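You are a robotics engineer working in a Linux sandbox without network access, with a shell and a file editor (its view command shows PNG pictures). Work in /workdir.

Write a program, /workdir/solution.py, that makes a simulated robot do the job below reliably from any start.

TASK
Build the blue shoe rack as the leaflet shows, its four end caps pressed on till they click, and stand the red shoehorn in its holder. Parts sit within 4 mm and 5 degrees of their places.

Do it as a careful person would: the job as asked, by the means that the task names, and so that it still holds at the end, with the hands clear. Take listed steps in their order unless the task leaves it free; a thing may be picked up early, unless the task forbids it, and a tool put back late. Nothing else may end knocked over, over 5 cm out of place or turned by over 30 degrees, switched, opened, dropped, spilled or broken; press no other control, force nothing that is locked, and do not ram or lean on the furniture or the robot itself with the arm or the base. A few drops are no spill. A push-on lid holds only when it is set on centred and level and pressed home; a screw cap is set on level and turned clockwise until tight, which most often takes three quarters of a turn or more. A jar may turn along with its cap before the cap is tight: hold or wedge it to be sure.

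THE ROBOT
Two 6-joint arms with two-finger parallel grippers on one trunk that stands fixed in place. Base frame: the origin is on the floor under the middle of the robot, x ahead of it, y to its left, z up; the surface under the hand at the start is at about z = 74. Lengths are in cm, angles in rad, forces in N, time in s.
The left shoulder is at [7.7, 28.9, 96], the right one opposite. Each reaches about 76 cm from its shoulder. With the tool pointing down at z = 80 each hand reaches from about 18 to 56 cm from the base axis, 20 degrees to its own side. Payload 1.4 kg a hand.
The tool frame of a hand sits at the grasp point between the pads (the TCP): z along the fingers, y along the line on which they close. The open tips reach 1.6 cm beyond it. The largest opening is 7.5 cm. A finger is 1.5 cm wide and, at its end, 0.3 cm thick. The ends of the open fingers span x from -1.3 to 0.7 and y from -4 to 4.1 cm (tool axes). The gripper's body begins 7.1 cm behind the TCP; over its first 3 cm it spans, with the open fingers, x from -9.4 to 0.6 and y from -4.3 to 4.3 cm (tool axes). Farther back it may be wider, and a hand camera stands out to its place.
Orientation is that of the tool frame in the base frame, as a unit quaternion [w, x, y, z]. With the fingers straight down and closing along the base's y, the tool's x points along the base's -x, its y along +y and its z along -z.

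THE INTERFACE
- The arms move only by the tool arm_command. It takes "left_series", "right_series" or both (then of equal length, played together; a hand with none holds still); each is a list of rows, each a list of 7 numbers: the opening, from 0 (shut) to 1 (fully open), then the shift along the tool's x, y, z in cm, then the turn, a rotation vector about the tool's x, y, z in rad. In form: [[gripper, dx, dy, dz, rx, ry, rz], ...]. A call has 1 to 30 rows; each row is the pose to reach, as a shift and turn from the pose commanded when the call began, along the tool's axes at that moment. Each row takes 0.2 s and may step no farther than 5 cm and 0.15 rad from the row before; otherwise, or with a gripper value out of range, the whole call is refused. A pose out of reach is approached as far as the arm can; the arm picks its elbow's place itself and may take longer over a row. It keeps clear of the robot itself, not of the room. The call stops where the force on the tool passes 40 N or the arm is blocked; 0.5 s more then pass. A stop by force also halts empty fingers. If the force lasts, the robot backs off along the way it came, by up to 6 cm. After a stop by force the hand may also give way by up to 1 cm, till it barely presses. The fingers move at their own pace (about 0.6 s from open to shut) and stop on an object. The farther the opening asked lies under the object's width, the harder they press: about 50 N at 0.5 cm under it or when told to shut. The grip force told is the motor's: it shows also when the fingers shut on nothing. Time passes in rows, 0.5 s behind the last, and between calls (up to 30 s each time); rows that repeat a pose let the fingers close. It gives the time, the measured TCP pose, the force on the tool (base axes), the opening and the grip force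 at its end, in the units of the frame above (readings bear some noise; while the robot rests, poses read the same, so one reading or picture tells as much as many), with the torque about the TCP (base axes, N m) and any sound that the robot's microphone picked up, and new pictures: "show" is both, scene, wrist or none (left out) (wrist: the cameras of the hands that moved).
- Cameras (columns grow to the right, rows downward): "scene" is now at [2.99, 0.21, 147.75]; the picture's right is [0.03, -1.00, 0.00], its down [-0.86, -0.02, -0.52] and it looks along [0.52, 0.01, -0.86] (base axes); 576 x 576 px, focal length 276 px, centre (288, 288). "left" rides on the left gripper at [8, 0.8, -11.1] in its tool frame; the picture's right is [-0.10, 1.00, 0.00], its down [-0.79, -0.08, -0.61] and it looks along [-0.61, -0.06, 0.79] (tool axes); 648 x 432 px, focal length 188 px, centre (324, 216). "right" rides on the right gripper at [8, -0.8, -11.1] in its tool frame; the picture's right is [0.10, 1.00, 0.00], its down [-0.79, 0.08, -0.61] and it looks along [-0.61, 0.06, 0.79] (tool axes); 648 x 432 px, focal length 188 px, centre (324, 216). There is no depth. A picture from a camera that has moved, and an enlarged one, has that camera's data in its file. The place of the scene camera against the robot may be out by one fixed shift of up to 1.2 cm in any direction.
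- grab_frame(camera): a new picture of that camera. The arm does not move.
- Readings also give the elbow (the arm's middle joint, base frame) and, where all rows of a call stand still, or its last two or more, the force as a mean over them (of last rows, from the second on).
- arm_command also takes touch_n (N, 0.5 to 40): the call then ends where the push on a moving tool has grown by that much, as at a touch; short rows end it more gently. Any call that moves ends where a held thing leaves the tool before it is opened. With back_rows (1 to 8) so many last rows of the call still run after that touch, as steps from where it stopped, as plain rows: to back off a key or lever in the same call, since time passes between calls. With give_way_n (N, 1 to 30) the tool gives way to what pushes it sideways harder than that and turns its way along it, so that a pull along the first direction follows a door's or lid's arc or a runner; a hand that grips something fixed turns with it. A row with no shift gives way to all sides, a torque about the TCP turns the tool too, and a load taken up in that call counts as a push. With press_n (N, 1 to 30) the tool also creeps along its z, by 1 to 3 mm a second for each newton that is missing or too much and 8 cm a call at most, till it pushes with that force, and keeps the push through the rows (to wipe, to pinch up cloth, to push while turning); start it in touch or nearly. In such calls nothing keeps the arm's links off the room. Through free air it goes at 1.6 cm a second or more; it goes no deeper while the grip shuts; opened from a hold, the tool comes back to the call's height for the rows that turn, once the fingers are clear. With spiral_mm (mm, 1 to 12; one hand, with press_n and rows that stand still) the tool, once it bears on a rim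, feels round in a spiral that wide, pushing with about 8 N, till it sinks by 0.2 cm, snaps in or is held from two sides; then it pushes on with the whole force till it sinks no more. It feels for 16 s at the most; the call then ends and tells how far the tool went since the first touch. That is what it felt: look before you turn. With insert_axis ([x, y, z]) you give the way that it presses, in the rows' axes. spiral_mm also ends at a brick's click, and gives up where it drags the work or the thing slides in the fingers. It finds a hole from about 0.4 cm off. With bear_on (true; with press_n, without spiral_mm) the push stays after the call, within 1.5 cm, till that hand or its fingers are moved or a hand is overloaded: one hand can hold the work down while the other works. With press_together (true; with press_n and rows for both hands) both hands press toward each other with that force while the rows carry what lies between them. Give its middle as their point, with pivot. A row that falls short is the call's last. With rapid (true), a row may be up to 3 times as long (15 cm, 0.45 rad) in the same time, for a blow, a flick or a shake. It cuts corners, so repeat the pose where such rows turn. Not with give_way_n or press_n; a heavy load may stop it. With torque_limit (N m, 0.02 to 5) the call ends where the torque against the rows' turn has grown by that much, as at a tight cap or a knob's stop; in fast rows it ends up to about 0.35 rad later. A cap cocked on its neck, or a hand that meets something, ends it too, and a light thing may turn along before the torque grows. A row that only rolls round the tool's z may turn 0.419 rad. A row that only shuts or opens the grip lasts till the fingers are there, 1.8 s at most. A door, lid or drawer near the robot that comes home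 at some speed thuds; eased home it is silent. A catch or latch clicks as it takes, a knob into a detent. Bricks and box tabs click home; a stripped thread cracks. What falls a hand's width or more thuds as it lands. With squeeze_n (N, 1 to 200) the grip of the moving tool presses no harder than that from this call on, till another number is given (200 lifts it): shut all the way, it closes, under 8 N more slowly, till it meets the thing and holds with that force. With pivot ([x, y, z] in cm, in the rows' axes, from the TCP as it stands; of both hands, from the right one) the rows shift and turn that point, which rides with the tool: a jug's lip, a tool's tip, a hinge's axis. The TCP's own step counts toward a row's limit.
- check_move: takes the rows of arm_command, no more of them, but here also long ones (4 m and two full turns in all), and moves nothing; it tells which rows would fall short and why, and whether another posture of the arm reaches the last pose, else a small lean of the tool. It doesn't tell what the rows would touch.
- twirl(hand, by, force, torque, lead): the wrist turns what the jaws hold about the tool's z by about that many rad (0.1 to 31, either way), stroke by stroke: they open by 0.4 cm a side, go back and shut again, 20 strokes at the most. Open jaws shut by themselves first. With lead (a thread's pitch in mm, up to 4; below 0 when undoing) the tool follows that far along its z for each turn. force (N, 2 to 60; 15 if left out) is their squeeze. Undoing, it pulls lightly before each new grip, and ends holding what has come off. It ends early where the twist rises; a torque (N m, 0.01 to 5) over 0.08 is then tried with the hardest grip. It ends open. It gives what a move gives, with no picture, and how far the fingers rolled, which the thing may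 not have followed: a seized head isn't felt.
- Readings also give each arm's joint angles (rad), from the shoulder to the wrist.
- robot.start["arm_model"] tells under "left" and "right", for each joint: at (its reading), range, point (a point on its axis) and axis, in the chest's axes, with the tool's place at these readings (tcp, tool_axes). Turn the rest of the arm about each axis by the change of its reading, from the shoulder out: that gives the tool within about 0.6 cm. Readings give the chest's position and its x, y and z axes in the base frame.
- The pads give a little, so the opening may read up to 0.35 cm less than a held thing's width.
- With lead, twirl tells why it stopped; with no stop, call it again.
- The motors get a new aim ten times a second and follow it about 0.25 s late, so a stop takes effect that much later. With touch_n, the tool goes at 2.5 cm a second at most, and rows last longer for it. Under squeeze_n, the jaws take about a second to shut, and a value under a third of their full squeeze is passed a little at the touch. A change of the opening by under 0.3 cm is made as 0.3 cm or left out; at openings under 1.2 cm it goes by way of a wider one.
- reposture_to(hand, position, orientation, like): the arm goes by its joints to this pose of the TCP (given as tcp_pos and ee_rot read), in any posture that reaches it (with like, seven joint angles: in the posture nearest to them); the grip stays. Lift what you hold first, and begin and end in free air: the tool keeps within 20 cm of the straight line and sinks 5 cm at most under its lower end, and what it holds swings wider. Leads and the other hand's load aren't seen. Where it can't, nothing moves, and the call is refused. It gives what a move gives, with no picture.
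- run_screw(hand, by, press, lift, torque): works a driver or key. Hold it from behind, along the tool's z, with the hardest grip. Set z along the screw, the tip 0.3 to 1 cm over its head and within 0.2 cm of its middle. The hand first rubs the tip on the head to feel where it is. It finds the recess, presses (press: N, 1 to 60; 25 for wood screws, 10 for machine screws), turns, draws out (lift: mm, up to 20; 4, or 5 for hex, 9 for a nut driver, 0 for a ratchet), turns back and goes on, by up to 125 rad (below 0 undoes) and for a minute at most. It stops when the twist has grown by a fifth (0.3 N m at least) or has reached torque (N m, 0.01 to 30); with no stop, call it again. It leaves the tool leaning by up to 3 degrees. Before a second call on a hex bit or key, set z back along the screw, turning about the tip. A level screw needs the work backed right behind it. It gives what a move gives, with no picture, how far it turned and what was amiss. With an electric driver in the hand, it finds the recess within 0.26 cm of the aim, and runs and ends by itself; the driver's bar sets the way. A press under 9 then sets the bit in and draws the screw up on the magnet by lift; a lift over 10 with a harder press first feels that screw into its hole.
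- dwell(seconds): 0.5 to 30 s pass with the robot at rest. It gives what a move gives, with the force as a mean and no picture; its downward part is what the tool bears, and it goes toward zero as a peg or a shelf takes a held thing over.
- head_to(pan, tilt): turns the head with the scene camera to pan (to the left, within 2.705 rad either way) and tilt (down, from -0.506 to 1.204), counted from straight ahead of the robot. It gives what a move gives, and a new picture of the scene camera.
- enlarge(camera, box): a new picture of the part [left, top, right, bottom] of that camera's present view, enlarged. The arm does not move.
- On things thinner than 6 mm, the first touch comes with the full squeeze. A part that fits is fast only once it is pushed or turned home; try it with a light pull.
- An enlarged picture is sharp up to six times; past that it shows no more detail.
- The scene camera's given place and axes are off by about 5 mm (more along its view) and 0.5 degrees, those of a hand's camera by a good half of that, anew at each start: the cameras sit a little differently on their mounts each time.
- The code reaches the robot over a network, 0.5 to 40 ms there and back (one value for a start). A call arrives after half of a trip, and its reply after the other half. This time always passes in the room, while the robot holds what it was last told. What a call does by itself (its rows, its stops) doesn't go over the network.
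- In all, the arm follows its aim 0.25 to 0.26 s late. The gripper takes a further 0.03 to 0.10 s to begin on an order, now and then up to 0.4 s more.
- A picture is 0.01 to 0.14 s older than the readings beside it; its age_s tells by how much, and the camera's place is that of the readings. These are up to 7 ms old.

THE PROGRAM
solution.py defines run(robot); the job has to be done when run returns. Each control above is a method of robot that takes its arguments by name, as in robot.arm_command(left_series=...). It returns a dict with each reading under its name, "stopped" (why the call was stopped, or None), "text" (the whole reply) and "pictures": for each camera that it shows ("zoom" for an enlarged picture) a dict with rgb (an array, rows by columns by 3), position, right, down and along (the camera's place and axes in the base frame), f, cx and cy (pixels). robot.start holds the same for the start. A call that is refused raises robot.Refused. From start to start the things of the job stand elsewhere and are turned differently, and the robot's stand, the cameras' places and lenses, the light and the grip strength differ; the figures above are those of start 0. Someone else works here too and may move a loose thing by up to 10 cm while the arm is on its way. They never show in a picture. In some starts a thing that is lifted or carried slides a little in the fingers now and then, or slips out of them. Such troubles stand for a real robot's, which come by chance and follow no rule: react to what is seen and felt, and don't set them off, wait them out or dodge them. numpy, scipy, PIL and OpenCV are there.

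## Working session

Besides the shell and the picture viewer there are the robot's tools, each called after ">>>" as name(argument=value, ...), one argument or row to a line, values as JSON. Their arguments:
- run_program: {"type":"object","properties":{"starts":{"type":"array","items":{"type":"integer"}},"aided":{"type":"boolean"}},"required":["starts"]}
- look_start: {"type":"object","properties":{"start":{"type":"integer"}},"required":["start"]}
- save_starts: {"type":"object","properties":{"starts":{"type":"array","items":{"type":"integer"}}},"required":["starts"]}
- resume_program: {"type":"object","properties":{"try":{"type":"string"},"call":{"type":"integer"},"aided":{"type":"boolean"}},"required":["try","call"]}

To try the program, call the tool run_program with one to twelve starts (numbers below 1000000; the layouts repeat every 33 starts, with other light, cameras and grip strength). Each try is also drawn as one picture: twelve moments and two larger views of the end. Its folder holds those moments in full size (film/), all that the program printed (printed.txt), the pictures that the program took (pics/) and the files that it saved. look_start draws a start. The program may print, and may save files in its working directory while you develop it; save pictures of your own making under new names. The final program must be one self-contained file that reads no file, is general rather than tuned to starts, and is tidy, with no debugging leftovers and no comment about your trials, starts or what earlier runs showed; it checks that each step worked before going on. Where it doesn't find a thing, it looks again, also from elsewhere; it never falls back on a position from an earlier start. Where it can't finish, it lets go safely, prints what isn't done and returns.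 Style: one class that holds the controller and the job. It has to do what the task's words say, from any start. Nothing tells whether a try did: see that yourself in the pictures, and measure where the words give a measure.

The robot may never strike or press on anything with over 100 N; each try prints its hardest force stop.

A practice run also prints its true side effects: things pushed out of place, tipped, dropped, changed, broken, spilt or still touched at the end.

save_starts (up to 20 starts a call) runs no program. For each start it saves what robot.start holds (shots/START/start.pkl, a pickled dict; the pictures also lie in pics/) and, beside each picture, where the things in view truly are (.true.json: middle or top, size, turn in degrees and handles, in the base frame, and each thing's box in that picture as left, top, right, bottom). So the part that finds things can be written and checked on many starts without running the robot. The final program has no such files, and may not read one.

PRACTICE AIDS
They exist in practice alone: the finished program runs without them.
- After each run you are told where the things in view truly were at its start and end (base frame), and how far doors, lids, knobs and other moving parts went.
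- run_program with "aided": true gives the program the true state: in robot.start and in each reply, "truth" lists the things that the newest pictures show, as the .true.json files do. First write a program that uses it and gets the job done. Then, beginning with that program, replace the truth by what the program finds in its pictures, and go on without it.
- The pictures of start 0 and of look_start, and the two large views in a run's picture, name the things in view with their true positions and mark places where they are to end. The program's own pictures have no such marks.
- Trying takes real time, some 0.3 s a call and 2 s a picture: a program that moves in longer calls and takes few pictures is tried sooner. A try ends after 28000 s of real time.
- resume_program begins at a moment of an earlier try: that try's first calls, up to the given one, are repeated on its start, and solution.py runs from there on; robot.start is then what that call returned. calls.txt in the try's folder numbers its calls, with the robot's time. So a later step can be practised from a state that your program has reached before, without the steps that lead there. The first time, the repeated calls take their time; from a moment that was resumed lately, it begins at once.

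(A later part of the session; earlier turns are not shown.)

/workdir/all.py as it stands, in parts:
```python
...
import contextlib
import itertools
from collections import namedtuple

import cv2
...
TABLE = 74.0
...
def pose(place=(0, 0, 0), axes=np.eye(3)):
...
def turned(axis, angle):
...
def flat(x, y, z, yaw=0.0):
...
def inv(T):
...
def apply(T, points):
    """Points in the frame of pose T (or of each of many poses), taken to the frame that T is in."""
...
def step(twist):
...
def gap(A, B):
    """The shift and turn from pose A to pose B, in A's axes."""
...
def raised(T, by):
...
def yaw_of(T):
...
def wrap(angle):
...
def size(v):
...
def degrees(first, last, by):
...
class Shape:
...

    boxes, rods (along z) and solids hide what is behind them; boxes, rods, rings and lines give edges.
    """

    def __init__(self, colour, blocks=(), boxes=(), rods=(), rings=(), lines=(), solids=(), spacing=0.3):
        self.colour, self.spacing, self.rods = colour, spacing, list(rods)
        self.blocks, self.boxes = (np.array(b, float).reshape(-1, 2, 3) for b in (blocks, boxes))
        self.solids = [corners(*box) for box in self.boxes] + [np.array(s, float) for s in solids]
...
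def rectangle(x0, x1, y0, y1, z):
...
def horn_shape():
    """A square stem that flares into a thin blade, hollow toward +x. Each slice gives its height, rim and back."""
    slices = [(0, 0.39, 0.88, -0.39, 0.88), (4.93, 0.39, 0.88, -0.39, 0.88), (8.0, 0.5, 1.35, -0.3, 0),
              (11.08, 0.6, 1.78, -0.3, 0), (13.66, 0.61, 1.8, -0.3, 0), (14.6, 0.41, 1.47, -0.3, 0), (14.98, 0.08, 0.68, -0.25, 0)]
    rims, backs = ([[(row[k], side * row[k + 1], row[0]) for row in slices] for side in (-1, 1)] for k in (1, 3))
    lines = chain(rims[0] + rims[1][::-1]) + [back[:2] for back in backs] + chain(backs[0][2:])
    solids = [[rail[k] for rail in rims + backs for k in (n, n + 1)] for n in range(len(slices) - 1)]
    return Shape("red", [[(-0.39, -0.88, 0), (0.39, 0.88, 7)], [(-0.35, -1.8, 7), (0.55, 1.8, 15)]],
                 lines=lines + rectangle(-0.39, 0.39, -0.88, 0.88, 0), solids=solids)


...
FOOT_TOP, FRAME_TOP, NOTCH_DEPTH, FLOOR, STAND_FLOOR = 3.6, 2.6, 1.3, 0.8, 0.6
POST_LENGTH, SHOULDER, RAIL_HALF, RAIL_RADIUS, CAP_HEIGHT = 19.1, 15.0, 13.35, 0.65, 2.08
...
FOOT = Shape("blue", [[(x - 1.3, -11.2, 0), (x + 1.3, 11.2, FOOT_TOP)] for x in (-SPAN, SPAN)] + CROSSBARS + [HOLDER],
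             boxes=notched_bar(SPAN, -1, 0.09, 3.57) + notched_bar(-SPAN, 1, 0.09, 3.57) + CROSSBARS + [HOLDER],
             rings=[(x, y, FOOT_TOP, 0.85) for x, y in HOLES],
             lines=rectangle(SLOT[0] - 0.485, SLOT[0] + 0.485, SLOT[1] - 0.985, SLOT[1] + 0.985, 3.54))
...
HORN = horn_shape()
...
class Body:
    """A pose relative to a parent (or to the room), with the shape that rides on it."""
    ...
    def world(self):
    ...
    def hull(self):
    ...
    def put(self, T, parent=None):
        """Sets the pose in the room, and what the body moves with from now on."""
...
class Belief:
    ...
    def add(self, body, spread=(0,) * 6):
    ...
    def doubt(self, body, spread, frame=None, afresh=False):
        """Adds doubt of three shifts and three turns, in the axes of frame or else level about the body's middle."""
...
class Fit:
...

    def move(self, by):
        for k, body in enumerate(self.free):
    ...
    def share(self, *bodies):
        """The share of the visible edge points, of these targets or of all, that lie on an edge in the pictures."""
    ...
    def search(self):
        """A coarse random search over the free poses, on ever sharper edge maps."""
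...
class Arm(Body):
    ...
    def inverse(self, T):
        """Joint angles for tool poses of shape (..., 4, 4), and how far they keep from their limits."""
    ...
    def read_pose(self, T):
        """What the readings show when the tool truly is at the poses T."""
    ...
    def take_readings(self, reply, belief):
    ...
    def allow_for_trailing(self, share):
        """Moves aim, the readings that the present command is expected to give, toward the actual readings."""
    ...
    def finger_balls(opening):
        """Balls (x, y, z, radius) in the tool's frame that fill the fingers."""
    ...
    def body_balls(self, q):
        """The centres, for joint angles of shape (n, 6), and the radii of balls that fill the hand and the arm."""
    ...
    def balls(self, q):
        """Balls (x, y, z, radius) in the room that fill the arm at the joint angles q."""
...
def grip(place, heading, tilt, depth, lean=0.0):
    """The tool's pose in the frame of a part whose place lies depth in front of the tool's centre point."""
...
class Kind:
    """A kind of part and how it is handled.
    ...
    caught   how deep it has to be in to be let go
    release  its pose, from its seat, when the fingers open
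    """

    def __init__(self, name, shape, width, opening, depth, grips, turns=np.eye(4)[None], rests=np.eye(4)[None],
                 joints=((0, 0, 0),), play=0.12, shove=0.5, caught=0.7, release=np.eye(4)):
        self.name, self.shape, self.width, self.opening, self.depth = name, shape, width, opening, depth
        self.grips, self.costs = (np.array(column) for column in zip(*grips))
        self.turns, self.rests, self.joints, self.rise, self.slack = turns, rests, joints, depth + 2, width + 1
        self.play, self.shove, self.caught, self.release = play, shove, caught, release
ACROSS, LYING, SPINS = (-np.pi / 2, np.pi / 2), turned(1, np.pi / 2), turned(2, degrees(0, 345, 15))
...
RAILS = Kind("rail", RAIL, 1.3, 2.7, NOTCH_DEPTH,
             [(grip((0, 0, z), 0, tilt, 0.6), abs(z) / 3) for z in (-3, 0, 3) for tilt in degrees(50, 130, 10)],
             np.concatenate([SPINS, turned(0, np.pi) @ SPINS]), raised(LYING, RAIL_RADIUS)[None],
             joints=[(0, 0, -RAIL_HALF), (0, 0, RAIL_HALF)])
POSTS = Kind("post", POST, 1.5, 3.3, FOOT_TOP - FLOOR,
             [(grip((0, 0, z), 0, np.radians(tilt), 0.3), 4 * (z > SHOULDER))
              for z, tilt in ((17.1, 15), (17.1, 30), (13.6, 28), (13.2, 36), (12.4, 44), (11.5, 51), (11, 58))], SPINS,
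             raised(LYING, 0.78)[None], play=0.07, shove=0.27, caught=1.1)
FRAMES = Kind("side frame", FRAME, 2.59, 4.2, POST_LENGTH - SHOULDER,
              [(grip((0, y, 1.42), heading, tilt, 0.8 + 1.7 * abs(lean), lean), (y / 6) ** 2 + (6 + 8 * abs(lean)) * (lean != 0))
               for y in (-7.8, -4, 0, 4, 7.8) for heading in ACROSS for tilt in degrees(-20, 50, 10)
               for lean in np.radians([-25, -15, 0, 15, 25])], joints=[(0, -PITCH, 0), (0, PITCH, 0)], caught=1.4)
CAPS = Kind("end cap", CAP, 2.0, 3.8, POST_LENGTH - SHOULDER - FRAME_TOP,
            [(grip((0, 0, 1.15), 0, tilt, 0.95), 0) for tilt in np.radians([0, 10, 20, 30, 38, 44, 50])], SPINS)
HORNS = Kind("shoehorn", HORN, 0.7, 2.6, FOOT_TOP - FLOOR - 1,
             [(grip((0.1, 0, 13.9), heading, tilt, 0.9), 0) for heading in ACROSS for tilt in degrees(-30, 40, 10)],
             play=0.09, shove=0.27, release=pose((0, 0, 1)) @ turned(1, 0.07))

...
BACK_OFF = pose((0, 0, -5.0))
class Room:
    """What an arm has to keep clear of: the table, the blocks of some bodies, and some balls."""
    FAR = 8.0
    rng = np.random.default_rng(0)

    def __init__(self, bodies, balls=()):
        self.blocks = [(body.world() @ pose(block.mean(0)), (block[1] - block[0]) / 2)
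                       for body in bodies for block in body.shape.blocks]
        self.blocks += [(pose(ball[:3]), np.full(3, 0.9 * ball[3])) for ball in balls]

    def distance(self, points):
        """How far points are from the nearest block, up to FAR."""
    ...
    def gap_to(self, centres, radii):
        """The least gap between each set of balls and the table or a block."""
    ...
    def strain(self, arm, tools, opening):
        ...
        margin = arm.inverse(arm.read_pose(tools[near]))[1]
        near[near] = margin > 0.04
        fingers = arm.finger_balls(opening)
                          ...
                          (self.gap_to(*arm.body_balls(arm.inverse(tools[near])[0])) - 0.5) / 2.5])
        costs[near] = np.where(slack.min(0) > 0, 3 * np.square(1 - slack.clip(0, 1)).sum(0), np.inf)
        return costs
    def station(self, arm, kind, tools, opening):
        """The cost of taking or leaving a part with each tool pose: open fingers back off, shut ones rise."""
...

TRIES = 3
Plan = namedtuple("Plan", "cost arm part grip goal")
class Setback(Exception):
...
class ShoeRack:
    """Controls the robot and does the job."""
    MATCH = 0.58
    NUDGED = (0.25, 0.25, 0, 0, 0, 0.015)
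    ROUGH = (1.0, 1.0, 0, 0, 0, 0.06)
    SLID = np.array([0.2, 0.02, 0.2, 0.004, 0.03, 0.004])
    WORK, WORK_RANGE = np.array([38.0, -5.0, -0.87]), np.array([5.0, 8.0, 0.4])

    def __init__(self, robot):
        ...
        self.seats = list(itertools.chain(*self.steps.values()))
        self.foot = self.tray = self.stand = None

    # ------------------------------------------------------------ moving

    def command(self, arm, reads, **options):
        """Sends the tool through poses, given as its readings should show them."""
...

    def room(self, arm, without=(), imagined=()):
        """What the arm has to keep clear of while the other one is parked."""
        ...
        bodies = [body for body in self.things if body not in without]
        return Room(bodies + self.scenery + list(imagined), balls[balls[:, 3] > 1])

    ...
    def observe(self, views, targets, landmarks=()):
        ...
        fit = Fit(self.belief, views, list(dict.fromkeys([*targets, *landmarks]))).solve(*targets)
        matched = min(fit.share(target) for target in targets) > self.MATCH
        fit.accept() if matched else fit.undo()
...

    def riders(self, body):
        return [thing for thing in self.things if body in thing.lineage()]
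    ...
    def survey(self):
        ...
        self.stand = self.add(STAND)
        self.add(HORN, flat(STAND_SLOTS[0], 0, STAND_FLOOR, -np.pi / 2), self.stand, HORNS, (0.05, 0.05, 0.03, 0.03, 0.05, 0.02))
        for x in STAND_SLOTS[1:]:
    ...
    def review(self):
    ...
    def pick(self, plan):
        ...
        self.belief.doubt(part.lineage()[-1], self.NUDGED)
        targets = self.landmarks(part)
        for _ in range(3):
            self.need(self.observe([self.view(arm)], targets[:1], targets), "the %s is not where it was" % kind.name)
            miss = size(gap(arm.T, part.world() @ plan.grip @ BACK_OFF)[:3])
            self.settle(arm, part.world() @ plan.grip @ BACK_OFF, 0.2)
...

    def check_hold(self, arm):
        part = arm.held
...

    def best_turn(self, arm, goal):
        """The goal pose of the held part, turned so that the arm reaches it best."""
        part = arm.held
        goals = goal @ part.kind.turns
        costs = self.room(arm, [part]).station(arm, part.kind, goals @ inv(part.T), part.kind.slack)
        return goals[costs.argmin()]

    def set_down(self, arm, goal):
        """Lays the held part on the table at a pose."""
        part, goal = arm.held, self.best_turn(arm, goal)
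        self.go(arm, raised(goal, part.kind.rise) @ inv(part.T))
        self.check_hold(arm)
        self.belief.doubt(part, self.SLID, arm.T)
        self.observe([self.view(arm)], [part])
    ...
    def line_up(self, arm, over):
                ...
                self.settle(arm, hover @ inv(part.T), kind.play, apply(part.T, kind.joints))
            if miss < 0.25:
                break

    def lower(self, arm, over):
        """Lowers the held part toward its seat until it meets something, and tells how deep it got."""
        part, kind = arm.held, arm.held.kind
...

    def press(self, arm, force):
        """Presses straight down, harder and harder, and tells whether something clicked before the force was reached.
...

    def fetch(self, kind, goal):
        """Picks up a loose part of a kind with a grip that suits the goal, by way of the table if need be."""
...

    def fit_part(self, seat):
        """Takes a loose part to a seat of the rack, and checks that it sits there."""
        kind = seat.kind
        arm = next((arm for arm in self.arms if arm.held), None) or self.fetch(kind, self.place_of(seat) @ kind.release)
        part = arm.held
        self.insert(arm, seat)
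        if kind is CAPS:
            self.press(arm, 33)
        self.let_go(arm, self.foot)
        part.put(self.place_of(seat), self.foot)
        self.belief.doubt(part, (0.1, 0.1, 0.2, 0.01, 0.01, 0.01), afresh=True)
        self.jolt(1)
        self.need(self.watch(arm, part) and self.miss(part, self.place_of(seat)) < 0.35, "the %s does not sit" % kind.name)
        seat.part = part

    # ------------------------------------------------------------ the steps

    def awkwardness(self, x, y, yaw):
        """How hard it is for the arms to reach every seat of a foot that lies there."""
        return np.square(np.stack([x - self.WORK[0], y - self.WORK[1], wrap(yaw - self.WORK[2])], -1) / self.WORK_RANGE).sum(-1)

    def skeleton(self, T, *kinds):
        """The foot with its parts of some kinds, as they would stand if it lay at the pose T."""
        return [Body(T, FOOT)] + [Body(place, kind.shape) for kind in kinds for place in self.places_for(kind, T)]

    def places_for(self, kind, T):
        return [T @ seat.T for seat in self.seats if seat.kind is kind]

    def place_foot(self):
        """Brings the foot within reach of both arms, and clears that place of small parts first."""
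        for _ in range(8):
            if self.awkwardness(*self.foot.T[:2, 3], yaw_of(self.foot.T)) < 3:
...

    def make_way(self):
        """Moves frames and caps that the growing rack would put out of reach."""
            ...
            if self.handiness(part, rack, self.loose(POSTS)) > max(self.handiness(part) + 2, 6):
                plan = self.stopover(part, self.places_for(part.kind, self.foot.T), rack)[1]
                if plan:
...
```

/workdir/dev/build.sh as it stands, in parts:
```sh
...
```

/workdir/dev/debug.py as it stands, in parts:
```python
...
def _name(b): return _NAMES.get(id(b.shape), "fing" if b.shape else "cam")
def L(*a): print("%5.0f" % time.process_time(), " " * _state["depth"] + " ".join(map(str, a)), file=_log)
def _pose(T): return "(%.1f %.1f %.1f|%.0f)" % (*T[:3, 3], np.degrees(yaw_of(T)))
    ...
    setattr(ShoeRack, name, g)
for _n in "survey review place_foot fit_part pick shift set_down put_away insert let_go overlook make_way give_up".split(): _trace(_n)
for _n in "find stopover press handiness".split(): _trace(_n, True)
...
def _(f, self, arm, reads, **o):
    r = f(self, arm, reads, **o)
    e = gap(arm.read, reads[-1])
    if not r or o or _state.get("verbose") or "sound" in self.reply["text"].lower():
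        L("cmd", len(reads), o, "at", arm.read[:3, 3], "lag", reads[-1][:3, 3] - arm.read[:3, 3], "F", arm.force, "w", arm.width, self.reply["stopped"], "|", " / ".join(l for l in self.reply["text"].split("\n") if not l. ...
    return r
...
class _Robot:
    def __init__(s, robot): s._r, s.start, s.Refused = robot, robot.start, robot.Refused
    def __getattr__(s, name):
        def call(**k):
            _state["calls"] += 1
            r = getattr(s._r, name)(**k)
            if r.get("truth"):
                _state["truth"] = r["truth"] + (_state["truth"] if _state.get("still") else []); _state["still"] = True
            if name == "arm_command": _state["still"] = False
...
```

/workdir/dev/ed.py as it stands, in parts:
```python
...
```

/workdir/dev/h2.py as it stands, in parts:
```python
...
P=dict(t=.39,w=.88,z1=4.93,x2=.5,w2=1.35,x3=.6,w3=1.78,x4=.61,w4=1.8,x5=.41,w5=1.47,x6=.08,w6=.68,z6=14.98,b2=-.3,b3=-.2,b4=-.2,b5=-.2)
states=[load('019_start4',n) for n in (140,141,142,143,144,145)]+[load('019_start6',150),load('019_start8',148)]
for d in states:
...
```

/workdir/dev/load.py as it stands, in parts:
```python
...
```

View /workdir/pics/t.png

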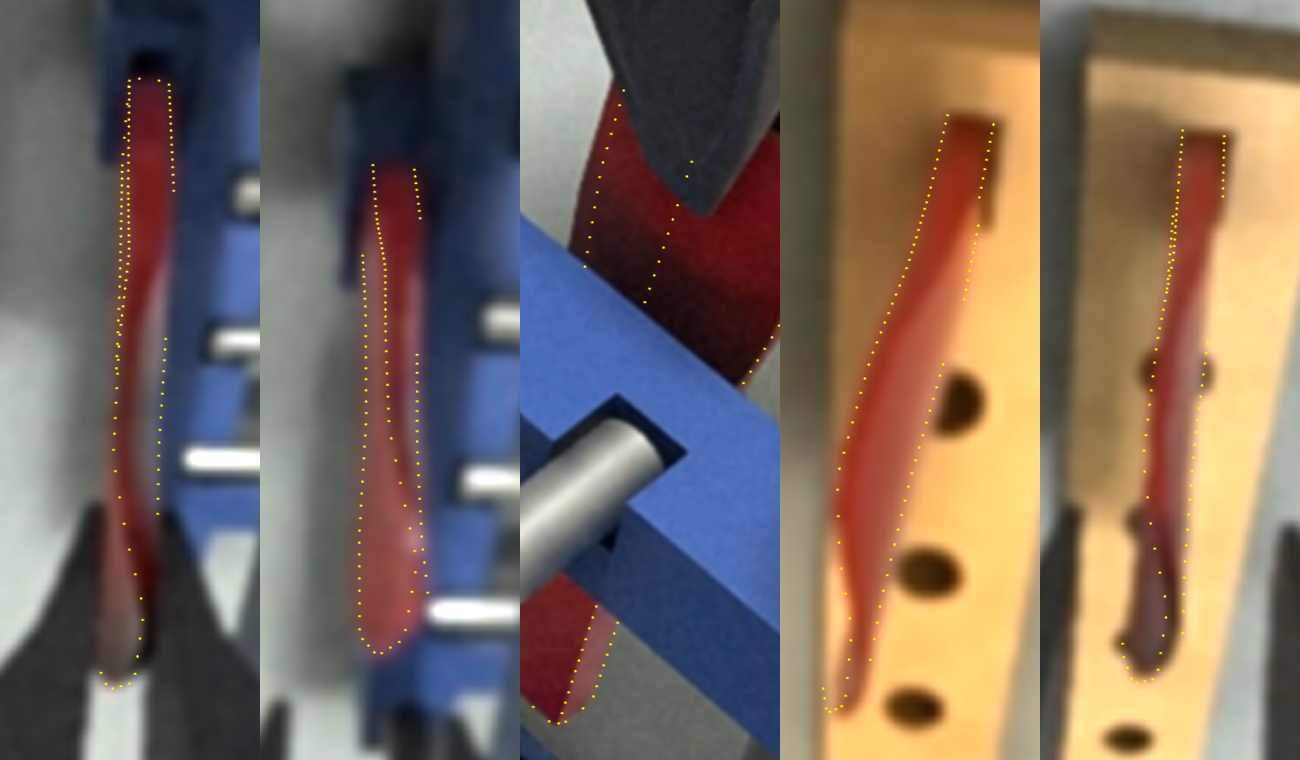

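```bash
cd /workdir/dev && cat > e2.py <<'E'
from ed import *
between('B','    slices = [(0, 0.39','    rims, backs','''    slices = [(0, 0.4, 0.89, -0.4, 0.89), (4.93, 0.4, 0.89, -0.4, 0.89), (8.0, 0.43, 1.4, -0.32, 0),
              (11.08, 0.58, 1.82, -0.17, 0), (12.5, 0.64, 1.95, -0.13, 0), (13.66, 0.62, 1.83, -0.1, 0),
              (14.6, 0.42, 1.43, -0.1, 0), (15.05, 0.14, 0.68, -0.1, 0)]
''')
sub('B','''[[(-0.39, -0.88, 0), (0.39, 0.88, 7)], [(-0.35, -1.8, 7), (0.55, 1.8, 15)]],
                 lines=lines + rectangle(-0.39, 0.39, -0.88, 0.88, 0), solids=solids)''','''[[(-0.4, -0.89, 0), (0.4, 0.89, 7)], [(-0.3, -1.9, 7), (0.6, 1.9, 15)]],
                 lines=lines + rectangle(-0.4, 0.4, -0.89, 0.89, 0), solids=solids, match=0.45)''')
sub('B','''    boxes, rods (along z) and solids hide what is behind them; boxes, rods, rings and lines give edges.
    """

    def __init__(self, colour, blocks=(), boxes=(), rods=(), rings=(), lines=(), solids=(), spacing=0.3):
        self.colour, self.spacing, self.rods = colour, spacing, list(rods)''','''    boxes, rods (along z) and solids hide what is behind them; boxes, rods, rings and lines give edges.
    It counts as seen where the share match of its edges is found.
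    """

    def __init__(self, colour, blocks=(), boxes=(), rods=(), rings=(), lines=(), solids=(), spacing=0.3, match=0.58):
        self.colour, self.spacing, self.match, self.rods = colour, spacing, match, list(rods)''')
# --- kinds
sub('P','''[(grip((0.1, 0, 13.9), heading, tilt, 0.9), 0) for heading in ACROSS for tilt in degrees(-30, 40, 10)],
             play=0.09, shove=0.27, release=pose((0, 0, 1)) @ turned(1, 0.07))''','''[(grip((0.25, 0, 13.9), heading, tilt, 0.9), 0) for heading in ACROSS for tilt in degrees(-30, 40, 10)],
             play=0.09, shove=0.27, spare=0.65, release=pose((0.02, 0, 1.4)) @ turned(1, 0.055))''')
sub('P','Kind("shoehorn", HORN, 0.7, 2.6, FOOT_TOP - FLOOR - 1,','Kind("shoehorn", HORN, 0.7, 2.8, FOOT_TOP - FLOOR - 1.4,')
sub('P','caught=0.7, release=np.eye(4)):','caught=0.7, spare=1.0, release=np.eye(4)):')
sub('P','depth + 2, width + 1','depth + 2, width + spare')
sub('P','''    release  its pose, from its seat, when the fingers open
''','''    release  its pose, from its seat, when the fingers open by spare
''')
# --- room with less caution once a part is held
sub('P','''    """What an arm has to keep clear of: the table, the blocks of some bodies, and some balls."""
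    FAR = 8.0
    rng = np.random.default_rng(0)

    def __init__(self, bodies, balls=()):
''','''    """What an arm has to keep clear of: the table, the blocks of some bodies, and some balls.

    least holds the smallest allowed margin of the joints, gap at the fingers and gap round the arm.
    """
    FAR, ROOMY, TIGHT = 8.0, (0.05, 0.08, 0.5), (0.0, -0.2, -0.2)
    rng = np.random.default_rng(0)

    def __init__(self, bodies, balls=(), least=ROOMY):
        self.least = least
''')
between('P','        near[near] = margin > 0.04','        costs[near] = np.where','''        near[near] = margin > self.least[0]
        fingers = arm.finger_balls(opening)
        slack = np.stack([margin[margin > self.least[0]], self.gap_to(apply(tools[near], fingers[:, :3]), fingers[:, 3]),
                          self.gap_to(*arm.body_balls(arm.inverse(tools[near])[0]))], -1)
        slack = (slack - self.least) / (np.array([0.35, 0.6, 3.0]) - self.least)
''')
sub('P','np.where(slack.min(0) > 0, 3 * np.square(1 - slack.clip(0, 1)).sum(0), np.inf)','np.where(slack.min(1) > 0, 3 * np.square(1 - slack.clip(0, 1)).sum(1), np.inf)')
sub('J','def room(self, arm, without=(), imagined=()):','def room(self, arm, without=(), imagined=(), least=Room.ROOMY):')
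sub('J','balls[balls[:, 3] > 1])','balls[balls[:, 3] > 1], least)')
between('J','    def check_hold(self, arm):','    def set_down','''    def best_turn(self, arm, goal):
        """The goal pose of the held part, turned so that the arm reaches it best."""
        part = arm.held
        goals = goal @ part.kind.turns
        costs = self.room(arm, [part], least=Room.TIGHT).station(arm, part.kind, goals @ inv(part.T), part.kind.slack)
        if not np.isfinite(costs).any():
            self.put_away(arm)
            raise Setback("the %s needs a new grip" % part.kind.name)
        return goals[costs.argmin()]

''')
sub('J','        self.check_hold(arm)\n','',0)
# --- command
between('J','    def command(self','    def move(self','''    def command(self, arm, reads):
        """Sends the tool through poses, given as its readings should show them, and tells whether it got through."""
        rows = np.c_[np.full(len(reads), arm.opening / arm.WIDEST), gap(arm.aim, np.array(reads))]
        self.reply = reply = self.robot.arm_command(**{arm.side + "_series": rows.tolist()})
        arm.take_readings(reply, self.belief)
        arm.aim = arm.read if reply["stopped"] else reads[-1]
        self.clicked |= bool(re.search("heard.*(snap|click)", reply["text"]))
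        if arm.held and arm.width < arm.held.kind.width - 0.45:
            part, arm.held = arm.held, None
            self.lose(part)
            raise Setback("the %s slipped out of the fingers" % part.kind.name)
        return not reply["stopped"]

    def follow(self, arm, poses, trust=1.0):
        """Sends the tool through true poses. Later moves make up for a share, trust, of what it ends up trailing by."""
        reads, stations = [arm.aim], arm.read_pose(np.array([*poses, poses[-1], poses[-1]]))
        self.need(size(gap(stations[-1], poses[-1])[:3]) < 12 and arm.inverse(poses[-1])[1] > -0.3, "a pose is out of reach")
        for read in stations:
            reads += between(reads[-1], read, 4.0, 0.12)
        arrived = all(self.command(arm, reads[k:k + 24]) for k in range(1, len(reads), 24))
        arm.allow_for_trailing(trust)
        return arrived

''')
sub('A','import itertools\n','import itertools\nimport re\n')
sub('J','        self.foot = self.tray = self.stand = None\n','        self.foot = self.tray = self.stand = None\n        self.clicked = False\n')
sub('J','    MATCH = 0.58\n','')
sub('J','matched = min(fit.share(target) for target in targets) > self.MATCH','matched = all(fit.share(body) > body.shape.match * (0.6 if body.parent in self.arms else 1) for body in targets)')
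sub('J','''    def riders(self, body):''','''    def lose(self, part):
        """Gives up on where a part is, so that it is looked for anew."""
        part.put(part.world())
        if part is not self.foot:
            self.things.remove(part)

    def riders(self, body):''')
# --- horn doubt at pick
sub('J','''        targets = self.landmarks(part)
        for _ in range(3):''','''        targets = self.landmarks(part)
        if kind is HORNS:
            self.belief.doubt(part, self.LEANING, part.world())
        for _ in range(3):''')
sub('J','    ROUGH = (1.0','    LEANING = (0.08, 0.08, 0.03, 0.02, 0.07, 0.03)\n    ROUGH = (1.0')
sub('J','self.stand, HORNS, (0.05, 0.05, 0.03, 0.03, 0.05, 0.02))','self.stand, HORNS, self.LEANING)')
# --- line_up, press, fit_part
sub('J','''            if miss < 0.25:
                break

    def lower''','''            if miss < 0.25:
                break
        self.need(miss < 0.8, "the %s cannot be lined up with its seat" % kind.name)

    def lower''')
between('J','    def press(self','    def fetch(self','''    def press(self, arm):
        """Presses straight down, harder and harder, until something clicks or the force is reached.

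        The arm bends aside under the load, so each push is aimed against what it has strayed so far.
        """
        start, against = arm.T, np.zeros(6)
        for depth in np.arange(0.4, 7.5, 0.4):
            self.follow(arm, [raised(start @ step(against), -depth)], trust=0)
            level = raised(start, arm.T[2, 3] - start[2, 3])
            if self.clicked or arm.force[2] > self.PRESS or self.reply["stopped"] or size(gap(start, arm.T)[:3]) > 1.8:
                break
            against = (against - 0.7 * gap(level, arm.T)) * (depth + 0.8) / (depth + 0.4)
        self.move(arm, raised(level, 0.2), 0.6, trust=0)

    def press_from_above(self, arm, cap):
        """Presses on the top of a cap with the tips of the shut fingers."""
        self.set_fingers(arm, 0)
        touch = pose(apply(cap.world(), (0, 0, CAP_HEIGHT)), arm.T[:3, :3]) @ pose((-0.4, 0, -1.65))
        self.settle(arm, raised(touch, 0.4), 0.2)
        self.press(arm)
        self.move(arm, arm.T @ BACK_OFF)

''')
between('J','    def fit_part(self','    # ------------------------------------------------------------ the steps','''    def fit_part(self, seat):
        """Takes a loose part to a seat of the rack, and checks that it sits there."""
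        kind = seat.kind
        arm = next((arm for arm in self.arms if arm.held), None) or self.fetch(kind, self.place_of(seat) @ kind.release)
        part, self.clicked = arm.held, False
        self.insert(arm, seat)
        if kind is CAPS and not self.clicked:
            self.press(arm)
        self.let_go(arm, self.foot)
        self.check_seat(arm, part, seat)
        for _ in range(3):
            if kind is CAPS and not self.clicked:
                self.press_from_above(arm, part)
                self.check_seat(arm, part, seat)
        self.need(self.clicked if kind is CAPS else self.miss(part, self.place_of(seat)) < 0.35, "the %s does not sit" % kind.name)
        seat.part = part

    def check_seat(self, arm, part, seat):
        """Finds a part that has been let go at its seat."""
        part.put(self.place_of(seat), self.foot)
        self.belief.doubt(part, (0.1, 0.1, 0.2, 0.01, 0.01, 0.01), afresh=True)
        if part.kind is HORNS:
            self.belief.doubt(part, self.LEANING, part.world())
        self.jolt(1)
        if not self.watch(arm, part):
            self.jolt(4)
            if not self.watch(arm, part) and not self.clicked:
                self.lose(part)
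                raise Setback("the %s is not at its seat" % part.kind.name)

''')
# --- foot
sub('J','np.array([38.0, -5.0, -0.87]), np.array([5.0, 8.0, 0.4])','np.array([38.0, -6.0, -0.87]), np.array([4.0, 6.0, 0.35])')
sub('J','wrap(yaw - self.WORK[2])], -1)','wrap(2 * (yaw - self.WORK[2])) / 2], -1)')
between('J','    def place_foot(self):','    def make_way','''    def foot_goals(self):
        """Poses for the foot within reach of both arms, the best first, each with the small parts that are in its way."""
        yaws = np.add.outer((0, np.pi), degrees(-85, -15, 7))
        x, y, yaw = (grid.ravel() for grid in np.meshgrid(np.arange(33, 45), np.arange(-16, 5), yaws))
        goals, small = flat(x, y, TABLE, yaw), self.loose(FRAMES) + self.loose(CAPS)
        points, radii = apply(goals, FOOT.balls[:, :3]), FOOT.balls[:, 3]
        fixed = Room([body for body in self.things if body not in [self.foot, *small]] + self.scenery)
        space = (fixed.distance(points) - radii).min(1)
        outside = [np.maximum(np.abs(apply(inv(goals), part.hull())[..., :2]) - [14.8, 11.2], 0) for part in small]
        in_way = np.array([np.minimum(size(out).min(1), (Room([part]).distance(points) - radii).min(1)) < 2
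                           for part, out in zip(small, outside)]).reshape(-1, len(goals))
        ranks, turns = self.awkwardness(x, y, yaw), np.abs(wrap(yaw - yaw_of(self.foot.T)))
        ranks = np.where((space > 1.5) & (ranks < 2.6) & (turns < 1.8), ranks + 1.5 * in_way.sum(0) + np.maximum(4 - space, 0), np.inf)
        return [(goals[k], list(itertools.compress(small, in_way[:, k]))) for k in np.argsort(ranks)[:30] if np.isfinite(ranks[k])]

    def place_foot(self):
        """Brings the foot within reach of both arms, and clears that place of small parts first."""
        for _ in range(8):
            if self.awkwardness(*self.foot.T[:2, 3], yaw_of(self.foot.T)) < 3.2:
                return
            plans = (self.clear_away(blockers[0], goal) if blockers else self.plans(self.foot, [goal])[0]
                     for goal, blockers in self.foot_goals())
            plan = next((plan for plan in plans if plan and plan.arm), None)
            self.need(plan, "the foot cannot be brought within reach")
            self.shift(plan)
        raise Setback("the foot does not stay within reach")

    def clear_away(self, part, T):
        """A plan that lays a frame or a cap where it is handy for a rack at the pose T."""
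        return self.stopover(part, self.places_for(part.kind, T), self.skeleton(T, POSTS, *[FRAMES] * (part.kind is CAPS)))[1]

    def attempt(self, action, *arguments):
        """Tries an action until it works, with a new look at the table after each setback."""
        for tries in range(1, TRIES + 1):
            try:
                if tries > 1:
                    self.review()
                return action(*arguments)
            except Setback as setback:
                print("Setback:", setback)
                if tries == TRIES:
                    raise

''')
sub('J','plan = self.stopover(part, self.places_for(part.kind, self.foot.T), rack)[1]','plan = self.clear_away(part, self.foot.T)')
sub('J','TRIES = 3','TRIES = 4')
sub('/workdir/dev/debug.py','''    r = f(self, arm, reads, **o)
    e = gap(arm.read, reads[-1])
    if not r or o or _state.get("verbose") or "sound" in self.reply["text"].lower():
''','''    r = False
    try: r = f(self, arm, reads, **o)
    finally:
      if not r or o or _state.get("verbose") or "heard" in self.reply["text"] or "out of reach" in self.reply["text"]:
''')
sub('/workdir/dev/debug.py','make_way give_up','make_way give_up press_from_above lose')
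sub('/workdir/dev/debug.py','''    def __getattr__(s, name):
        def call(**k):
            _state["calls"] += 1
            r = getattr(s._r, name)(**k)
''','''    def __getattr__(s, name):
        def call(**k):
            _state["calls"] += 1
            r = getattr(s._r, name)(**k); _state["t"] = r.get("t", _state.get("t", 0))
            if name != "arm_command" and "heard" in r["text"]: L("HEARD in", name, r["text"][-200:])
''')
sub('/workdir/dev/debug.py','print("%5.0f" % time.process_time(), ','print("%4.0f" % _state.get("t", 0), ')
E
python3 e2.py; cd ..; dev/build.sh dev; cd dev; cat > r2.py <<'E'
from load import *
job=ck('019_start4',29)
for a in job.arms: a.errors[:]=0; a.errors[a.SAG]=0,0,0,.014,.014,0
def cost(kind,T,bodies,a):
    c,t=Room(bodies+job.scenery[:1]).stances(a,kind,T,kind.slack); c=c+kind.costs
    return (c.min(),np.degrees(np.arccos(-t[c.argmin()][2,2])),np.isfinite(c[:8]).sum(),np.isfinite(c[8:]).sum())
for yaw in (-70,-50,-30):
  for x,y in ((34,-6),(38,-12),(38,-6),(38,2),(42,-6)):
        T=flat(x,y,TABLE,np.radians(yaw)); T2=T@turned(2,np.pi)
        print('%d %d %3d|'%(yaw,x,y),' | '.join('%4.1f/%2.0f %d %d'%cost(HORNS,job.places_for(HORNS,t)[0]@HORNS.release,job.skeleton(t,POSTS,FRAMES,CAPS,RAILS),a) for t in (T,T2) for a in job.arms[::-1]))
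for run in ('019_start0','019_start2'):
    n=int(sorted(glob.glob('/workdir/runs/%s/ck*'%run))[0][-8:-4]); job=ck(run,n); t=time.time()
    g=job.foot_goals(); print(len(g),g[0][0][:3,3],np.degrees(yaw_of(g[0][0])),g[0][1],job.plans(job.foot,[g[0][0]])[0].cost,time.time()-t)
    h=job.loose(HORNS)[0]; job.things=[b for b in job.things if b.kind in (None,HORNS)]
    for T in (g[0][0],g[0][0]@turned(2,np.pi)): print(job.plans(h,[job.places_for(HORNS,T)[0]@HORNS.release],job.skeleton(T,POSTS,FRAMES,CAPS,RAILS))[0].cost)
E
python3 r2.py
```

```text
1826 solution.py
-70 34  -6|  0.5/ 3 0 4 |  inf/30 0 0 |  0.7/20 2 0 |  0.6/10 3 0
-70 38 -12|  0.6/10 0 4 |  inf/30 0 0 |  0.7/20 2 0 |  0.6/10 3 0
-70 38  -6|  0.6/10 0 4 |  inf/30 0 0 |  2.7/30 1 0 |  0.6/10 3 0
-70 38   2|  0.6/10 0 4 |  inf/30 0 0 |  inf/30 0 0 |  0.6/10 3 0
-70 42  -6|  0.6/10 0 4 |  inf/30 0 0 |  2.7/30 1 0 |  0.6/10 3 0
-50 34  -6|  0.6/10 0 4 |  inf/30 0 0 |  0.7/20 3 0 |  0.5/ 3 3 4
-50 38 -12|  0.6/10 0 3 |  inf/30 0 0 |  0.6/10 3 0 |  0.5/ 3 3 4
-50 38  -6|  0.6/10 0 3 |  inf/30 0 0 |  0.7/20 3 0 |  0.5/ 3 3 3
-50 38   2|  0.6/10 0 3 |  inf/30 0 0 |  2.7/30 1 0 |  0.6/10 3 2
-50 42  -6|  0.8/20 0 3 |  inf/30 0 0 |  0.7/20 2 0 |  0.5/ 3 3 3
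-30 34  -6|  0.8/20 0 3 |  inf/30 0 0 |  0.6/10 3 0 |  0.5/ 3 0 4
-30 38 -12|  0.8/20 0 2 |  inf/30 0 0 |  0.6/10 3 0 |  0.5/ 3 0 4
-30 38  -6|  0.8/20 0 2 |  inf/30 0 0 |  0.6/10 3 0 |  0.5/ 3 1 4
-30 38   2|  0.8/20 0 2 |  inf/30 0 0 |  0.7/20 2 0 |  0.5/ 3 2 4
-30 42  -6|  2.4/30 0 1 |  inf/30 0 0 |  0.6/10 3 0 |  0.5/ 3 2 4
30 [38. -6. 74.] 130.0 [<vis.Body object at 0x7f5e60546f90>] 0.0 0.39087533950805664
inf
0.6117211114705624
30 [38. -5. 74.] 122.99999999999999 [] 0.0 0.2828524112701416
inf
0.6080954353574326
```

```bash
cd /workdir/dev && cat > e3.py <<'E'
from ed import *
between('J','    def awkwardness(self','    def skeleton','')
between('J','    def foot_goals(self):','    def attempt','''    def foot_goals(self, middle, spread):
        """Poses for the foot round a middle (x, y, yaw), the best first, each with the small parts that are in its way."""
        offsets = np.array(list(itertools.product(np.linspace(-1.5, 1.5, 15), repeat=3)))
        offsets = offsets[size(offsets) < 1.6]
        x, y, yaw = (middle + offsets * spread).T
        goals, small = flat(x, y, TABLE, yaw), self.loose(FRAMES) + self.loose(CAPS)
        points, radii = apply(goals, FOOT.balls[:, :3]), FOOT.balls[:, 3]
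        fixed = Room([body for body in self.things if body not in [self.foot, *small]] + self.scenery)
        space = (fixed.distance(points) - radii).min(1)
        outside = [np.maximum(np.abs(apply(inv(goals), part.hull())[..., :2]) - [14.8, 11.2], 0) for part in small]
        in_way = np.array([np.minimum(size(out).min(1), (Room([part]).distance(points) - radii).min(1)) < 2
                           for part, out in zip(small, outside)]).reshape(-1, len(goals))
        ranks = size(offsets) ** 2 + 1.5 * in_way.sum(0) + np.maximum(4 - space, 0)
        return [(goals[k], list(itertools.compress(small, in_way[:, k]))) for k in np.argsort(ranks) if space[k] > 1.5][:25]

    def foot_plans(self):
        """Moves that bring the foot toward the work place: it is turned in two stages if need be, and its way is cleared first."""
        work = flat(*self.WORK[:2], TABLE, self.WORK[2])
        halfway = self.WORK + (0, 0, yaw_of(inv(work) @ self.foot.T) / 2)
        for middle, spread in ((self.WORK, self.WORK_RANGE), (halfway, self.WORK_RANGE * (2.5, 2, 1))):
            for goal, blockers in self.foot_goals(middle, spread):
                plan = self.plans(self.foot, [goal], without=blockers)[0]
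                if plan.arm and blockers:
                    yield self.clear_away(blockers[0], goal if middle is self.WORK else work, Body(goal, FOOT))
                elif plan.arm:
                    yield plan

    def place_foot(self):
        """Brings the foot to where both arms reach all its seats."""
        for _ in range(10):
            offset = np.r_[self.foot.T[:2, 3] - self.WORK[:2], wrap(yaw_of(self.foot.T) - self.WORK[2])]
            if size(offset / self.WORK_RANGE) < 1.8:
                return
            plan = next(filter(None, self.foot_plans()), None)
            self.need(plan, "the foot cannot be brought within reach")
            self.shift(plan)
        raise Setback("the foot does not stay within reach")

    def clear_away(self, part, T, *imagined):
        """A plan that lays a frame or a cap where it is handy for a rack at the pose T."""
        rack = self.skeleton(T, POSTS, *[FRAMES] * (part.kind is CAPS))
        return self.stopover(part, self.places_for(part.kind, T), [*rack, *imagined])[1]

''')
E
python3 e3.py; cat > r3.py <<'E'
from load import *
for run in ('019_start0','019_start2','019_start1','019_start8','019_start6','019_start4'):
    n=int(sorted(glob.glob('/workdir/runs/%s/ck*'%run))[0][-8:-4]); job=ck(run,n); t=time.time()
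    def shift(p): print('  ',p.part.kind.name,p.arm.side,round(p.cost,1),p.part.T[:2,3],round(np.degrees(yaw_of(p.part.T))),'->',p.goal[:2,3],round(np.degrees(yaw_of(p.goal)))); p.part.put(p.goal)
    job.shift=shift; print(run); job.place_foot(); job.make_way(); print(time.time()-t)
E
python3 r3.py; cd ..; dev/build.sh dev
```

```text
019_start0
   side frame right 0.0 [ 50.004 -15.727] 89 -> [ 25. -34.] 0
   foot left 0.5 [46.812  0.965] -178 -> [38. -6.] -114
   foot left 0.0 [38. -6.] -114 -> [38.857 -6.   ] -50
4.300471305847168
019_start2
   foot right 0.7 [41.973 -4.542] 99 -> [38. -6.] 20
   foot left 0.3 [38. -6.] 20 -> [38.    -3.429] -50
   side frame right 10.4 [60.293 -7.153] 2 -> [ 25. -24.] 180
4.678334951400757
019_start1
   side frame right 0.0 [ 26.978 -19.887] 170 -> [ 29. -30.] 20
   foot right 0.4 [55.281 -6.797] -89 -> [38. -6.] -54
4.95044732093811
019_start8
   side frame right 0.3 [ 50.646 -15.364] -88 -> [ 33. -32.] -120
   side frame right 0.5 [ 49.836 -10.407] 93 -> [ 47. -32.] 40
   foot left 1.0 [55.356 10.086] -87 -> [39.714 -2.143] -41
5.401384592056274
019_start6
   side frame right 0.0 [33.441 -6.873] 0 -> [ 25. -28.] 0
   foot right 0.1 [51.388  3.236] -102 -> [38. -6.] -54
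2.0962765216827393
019_start4
   foot left 0.0 [43.628  7.427] -95 -> [37.143 -2.143] -58
0.4972209930419922
1834 solution.py
```

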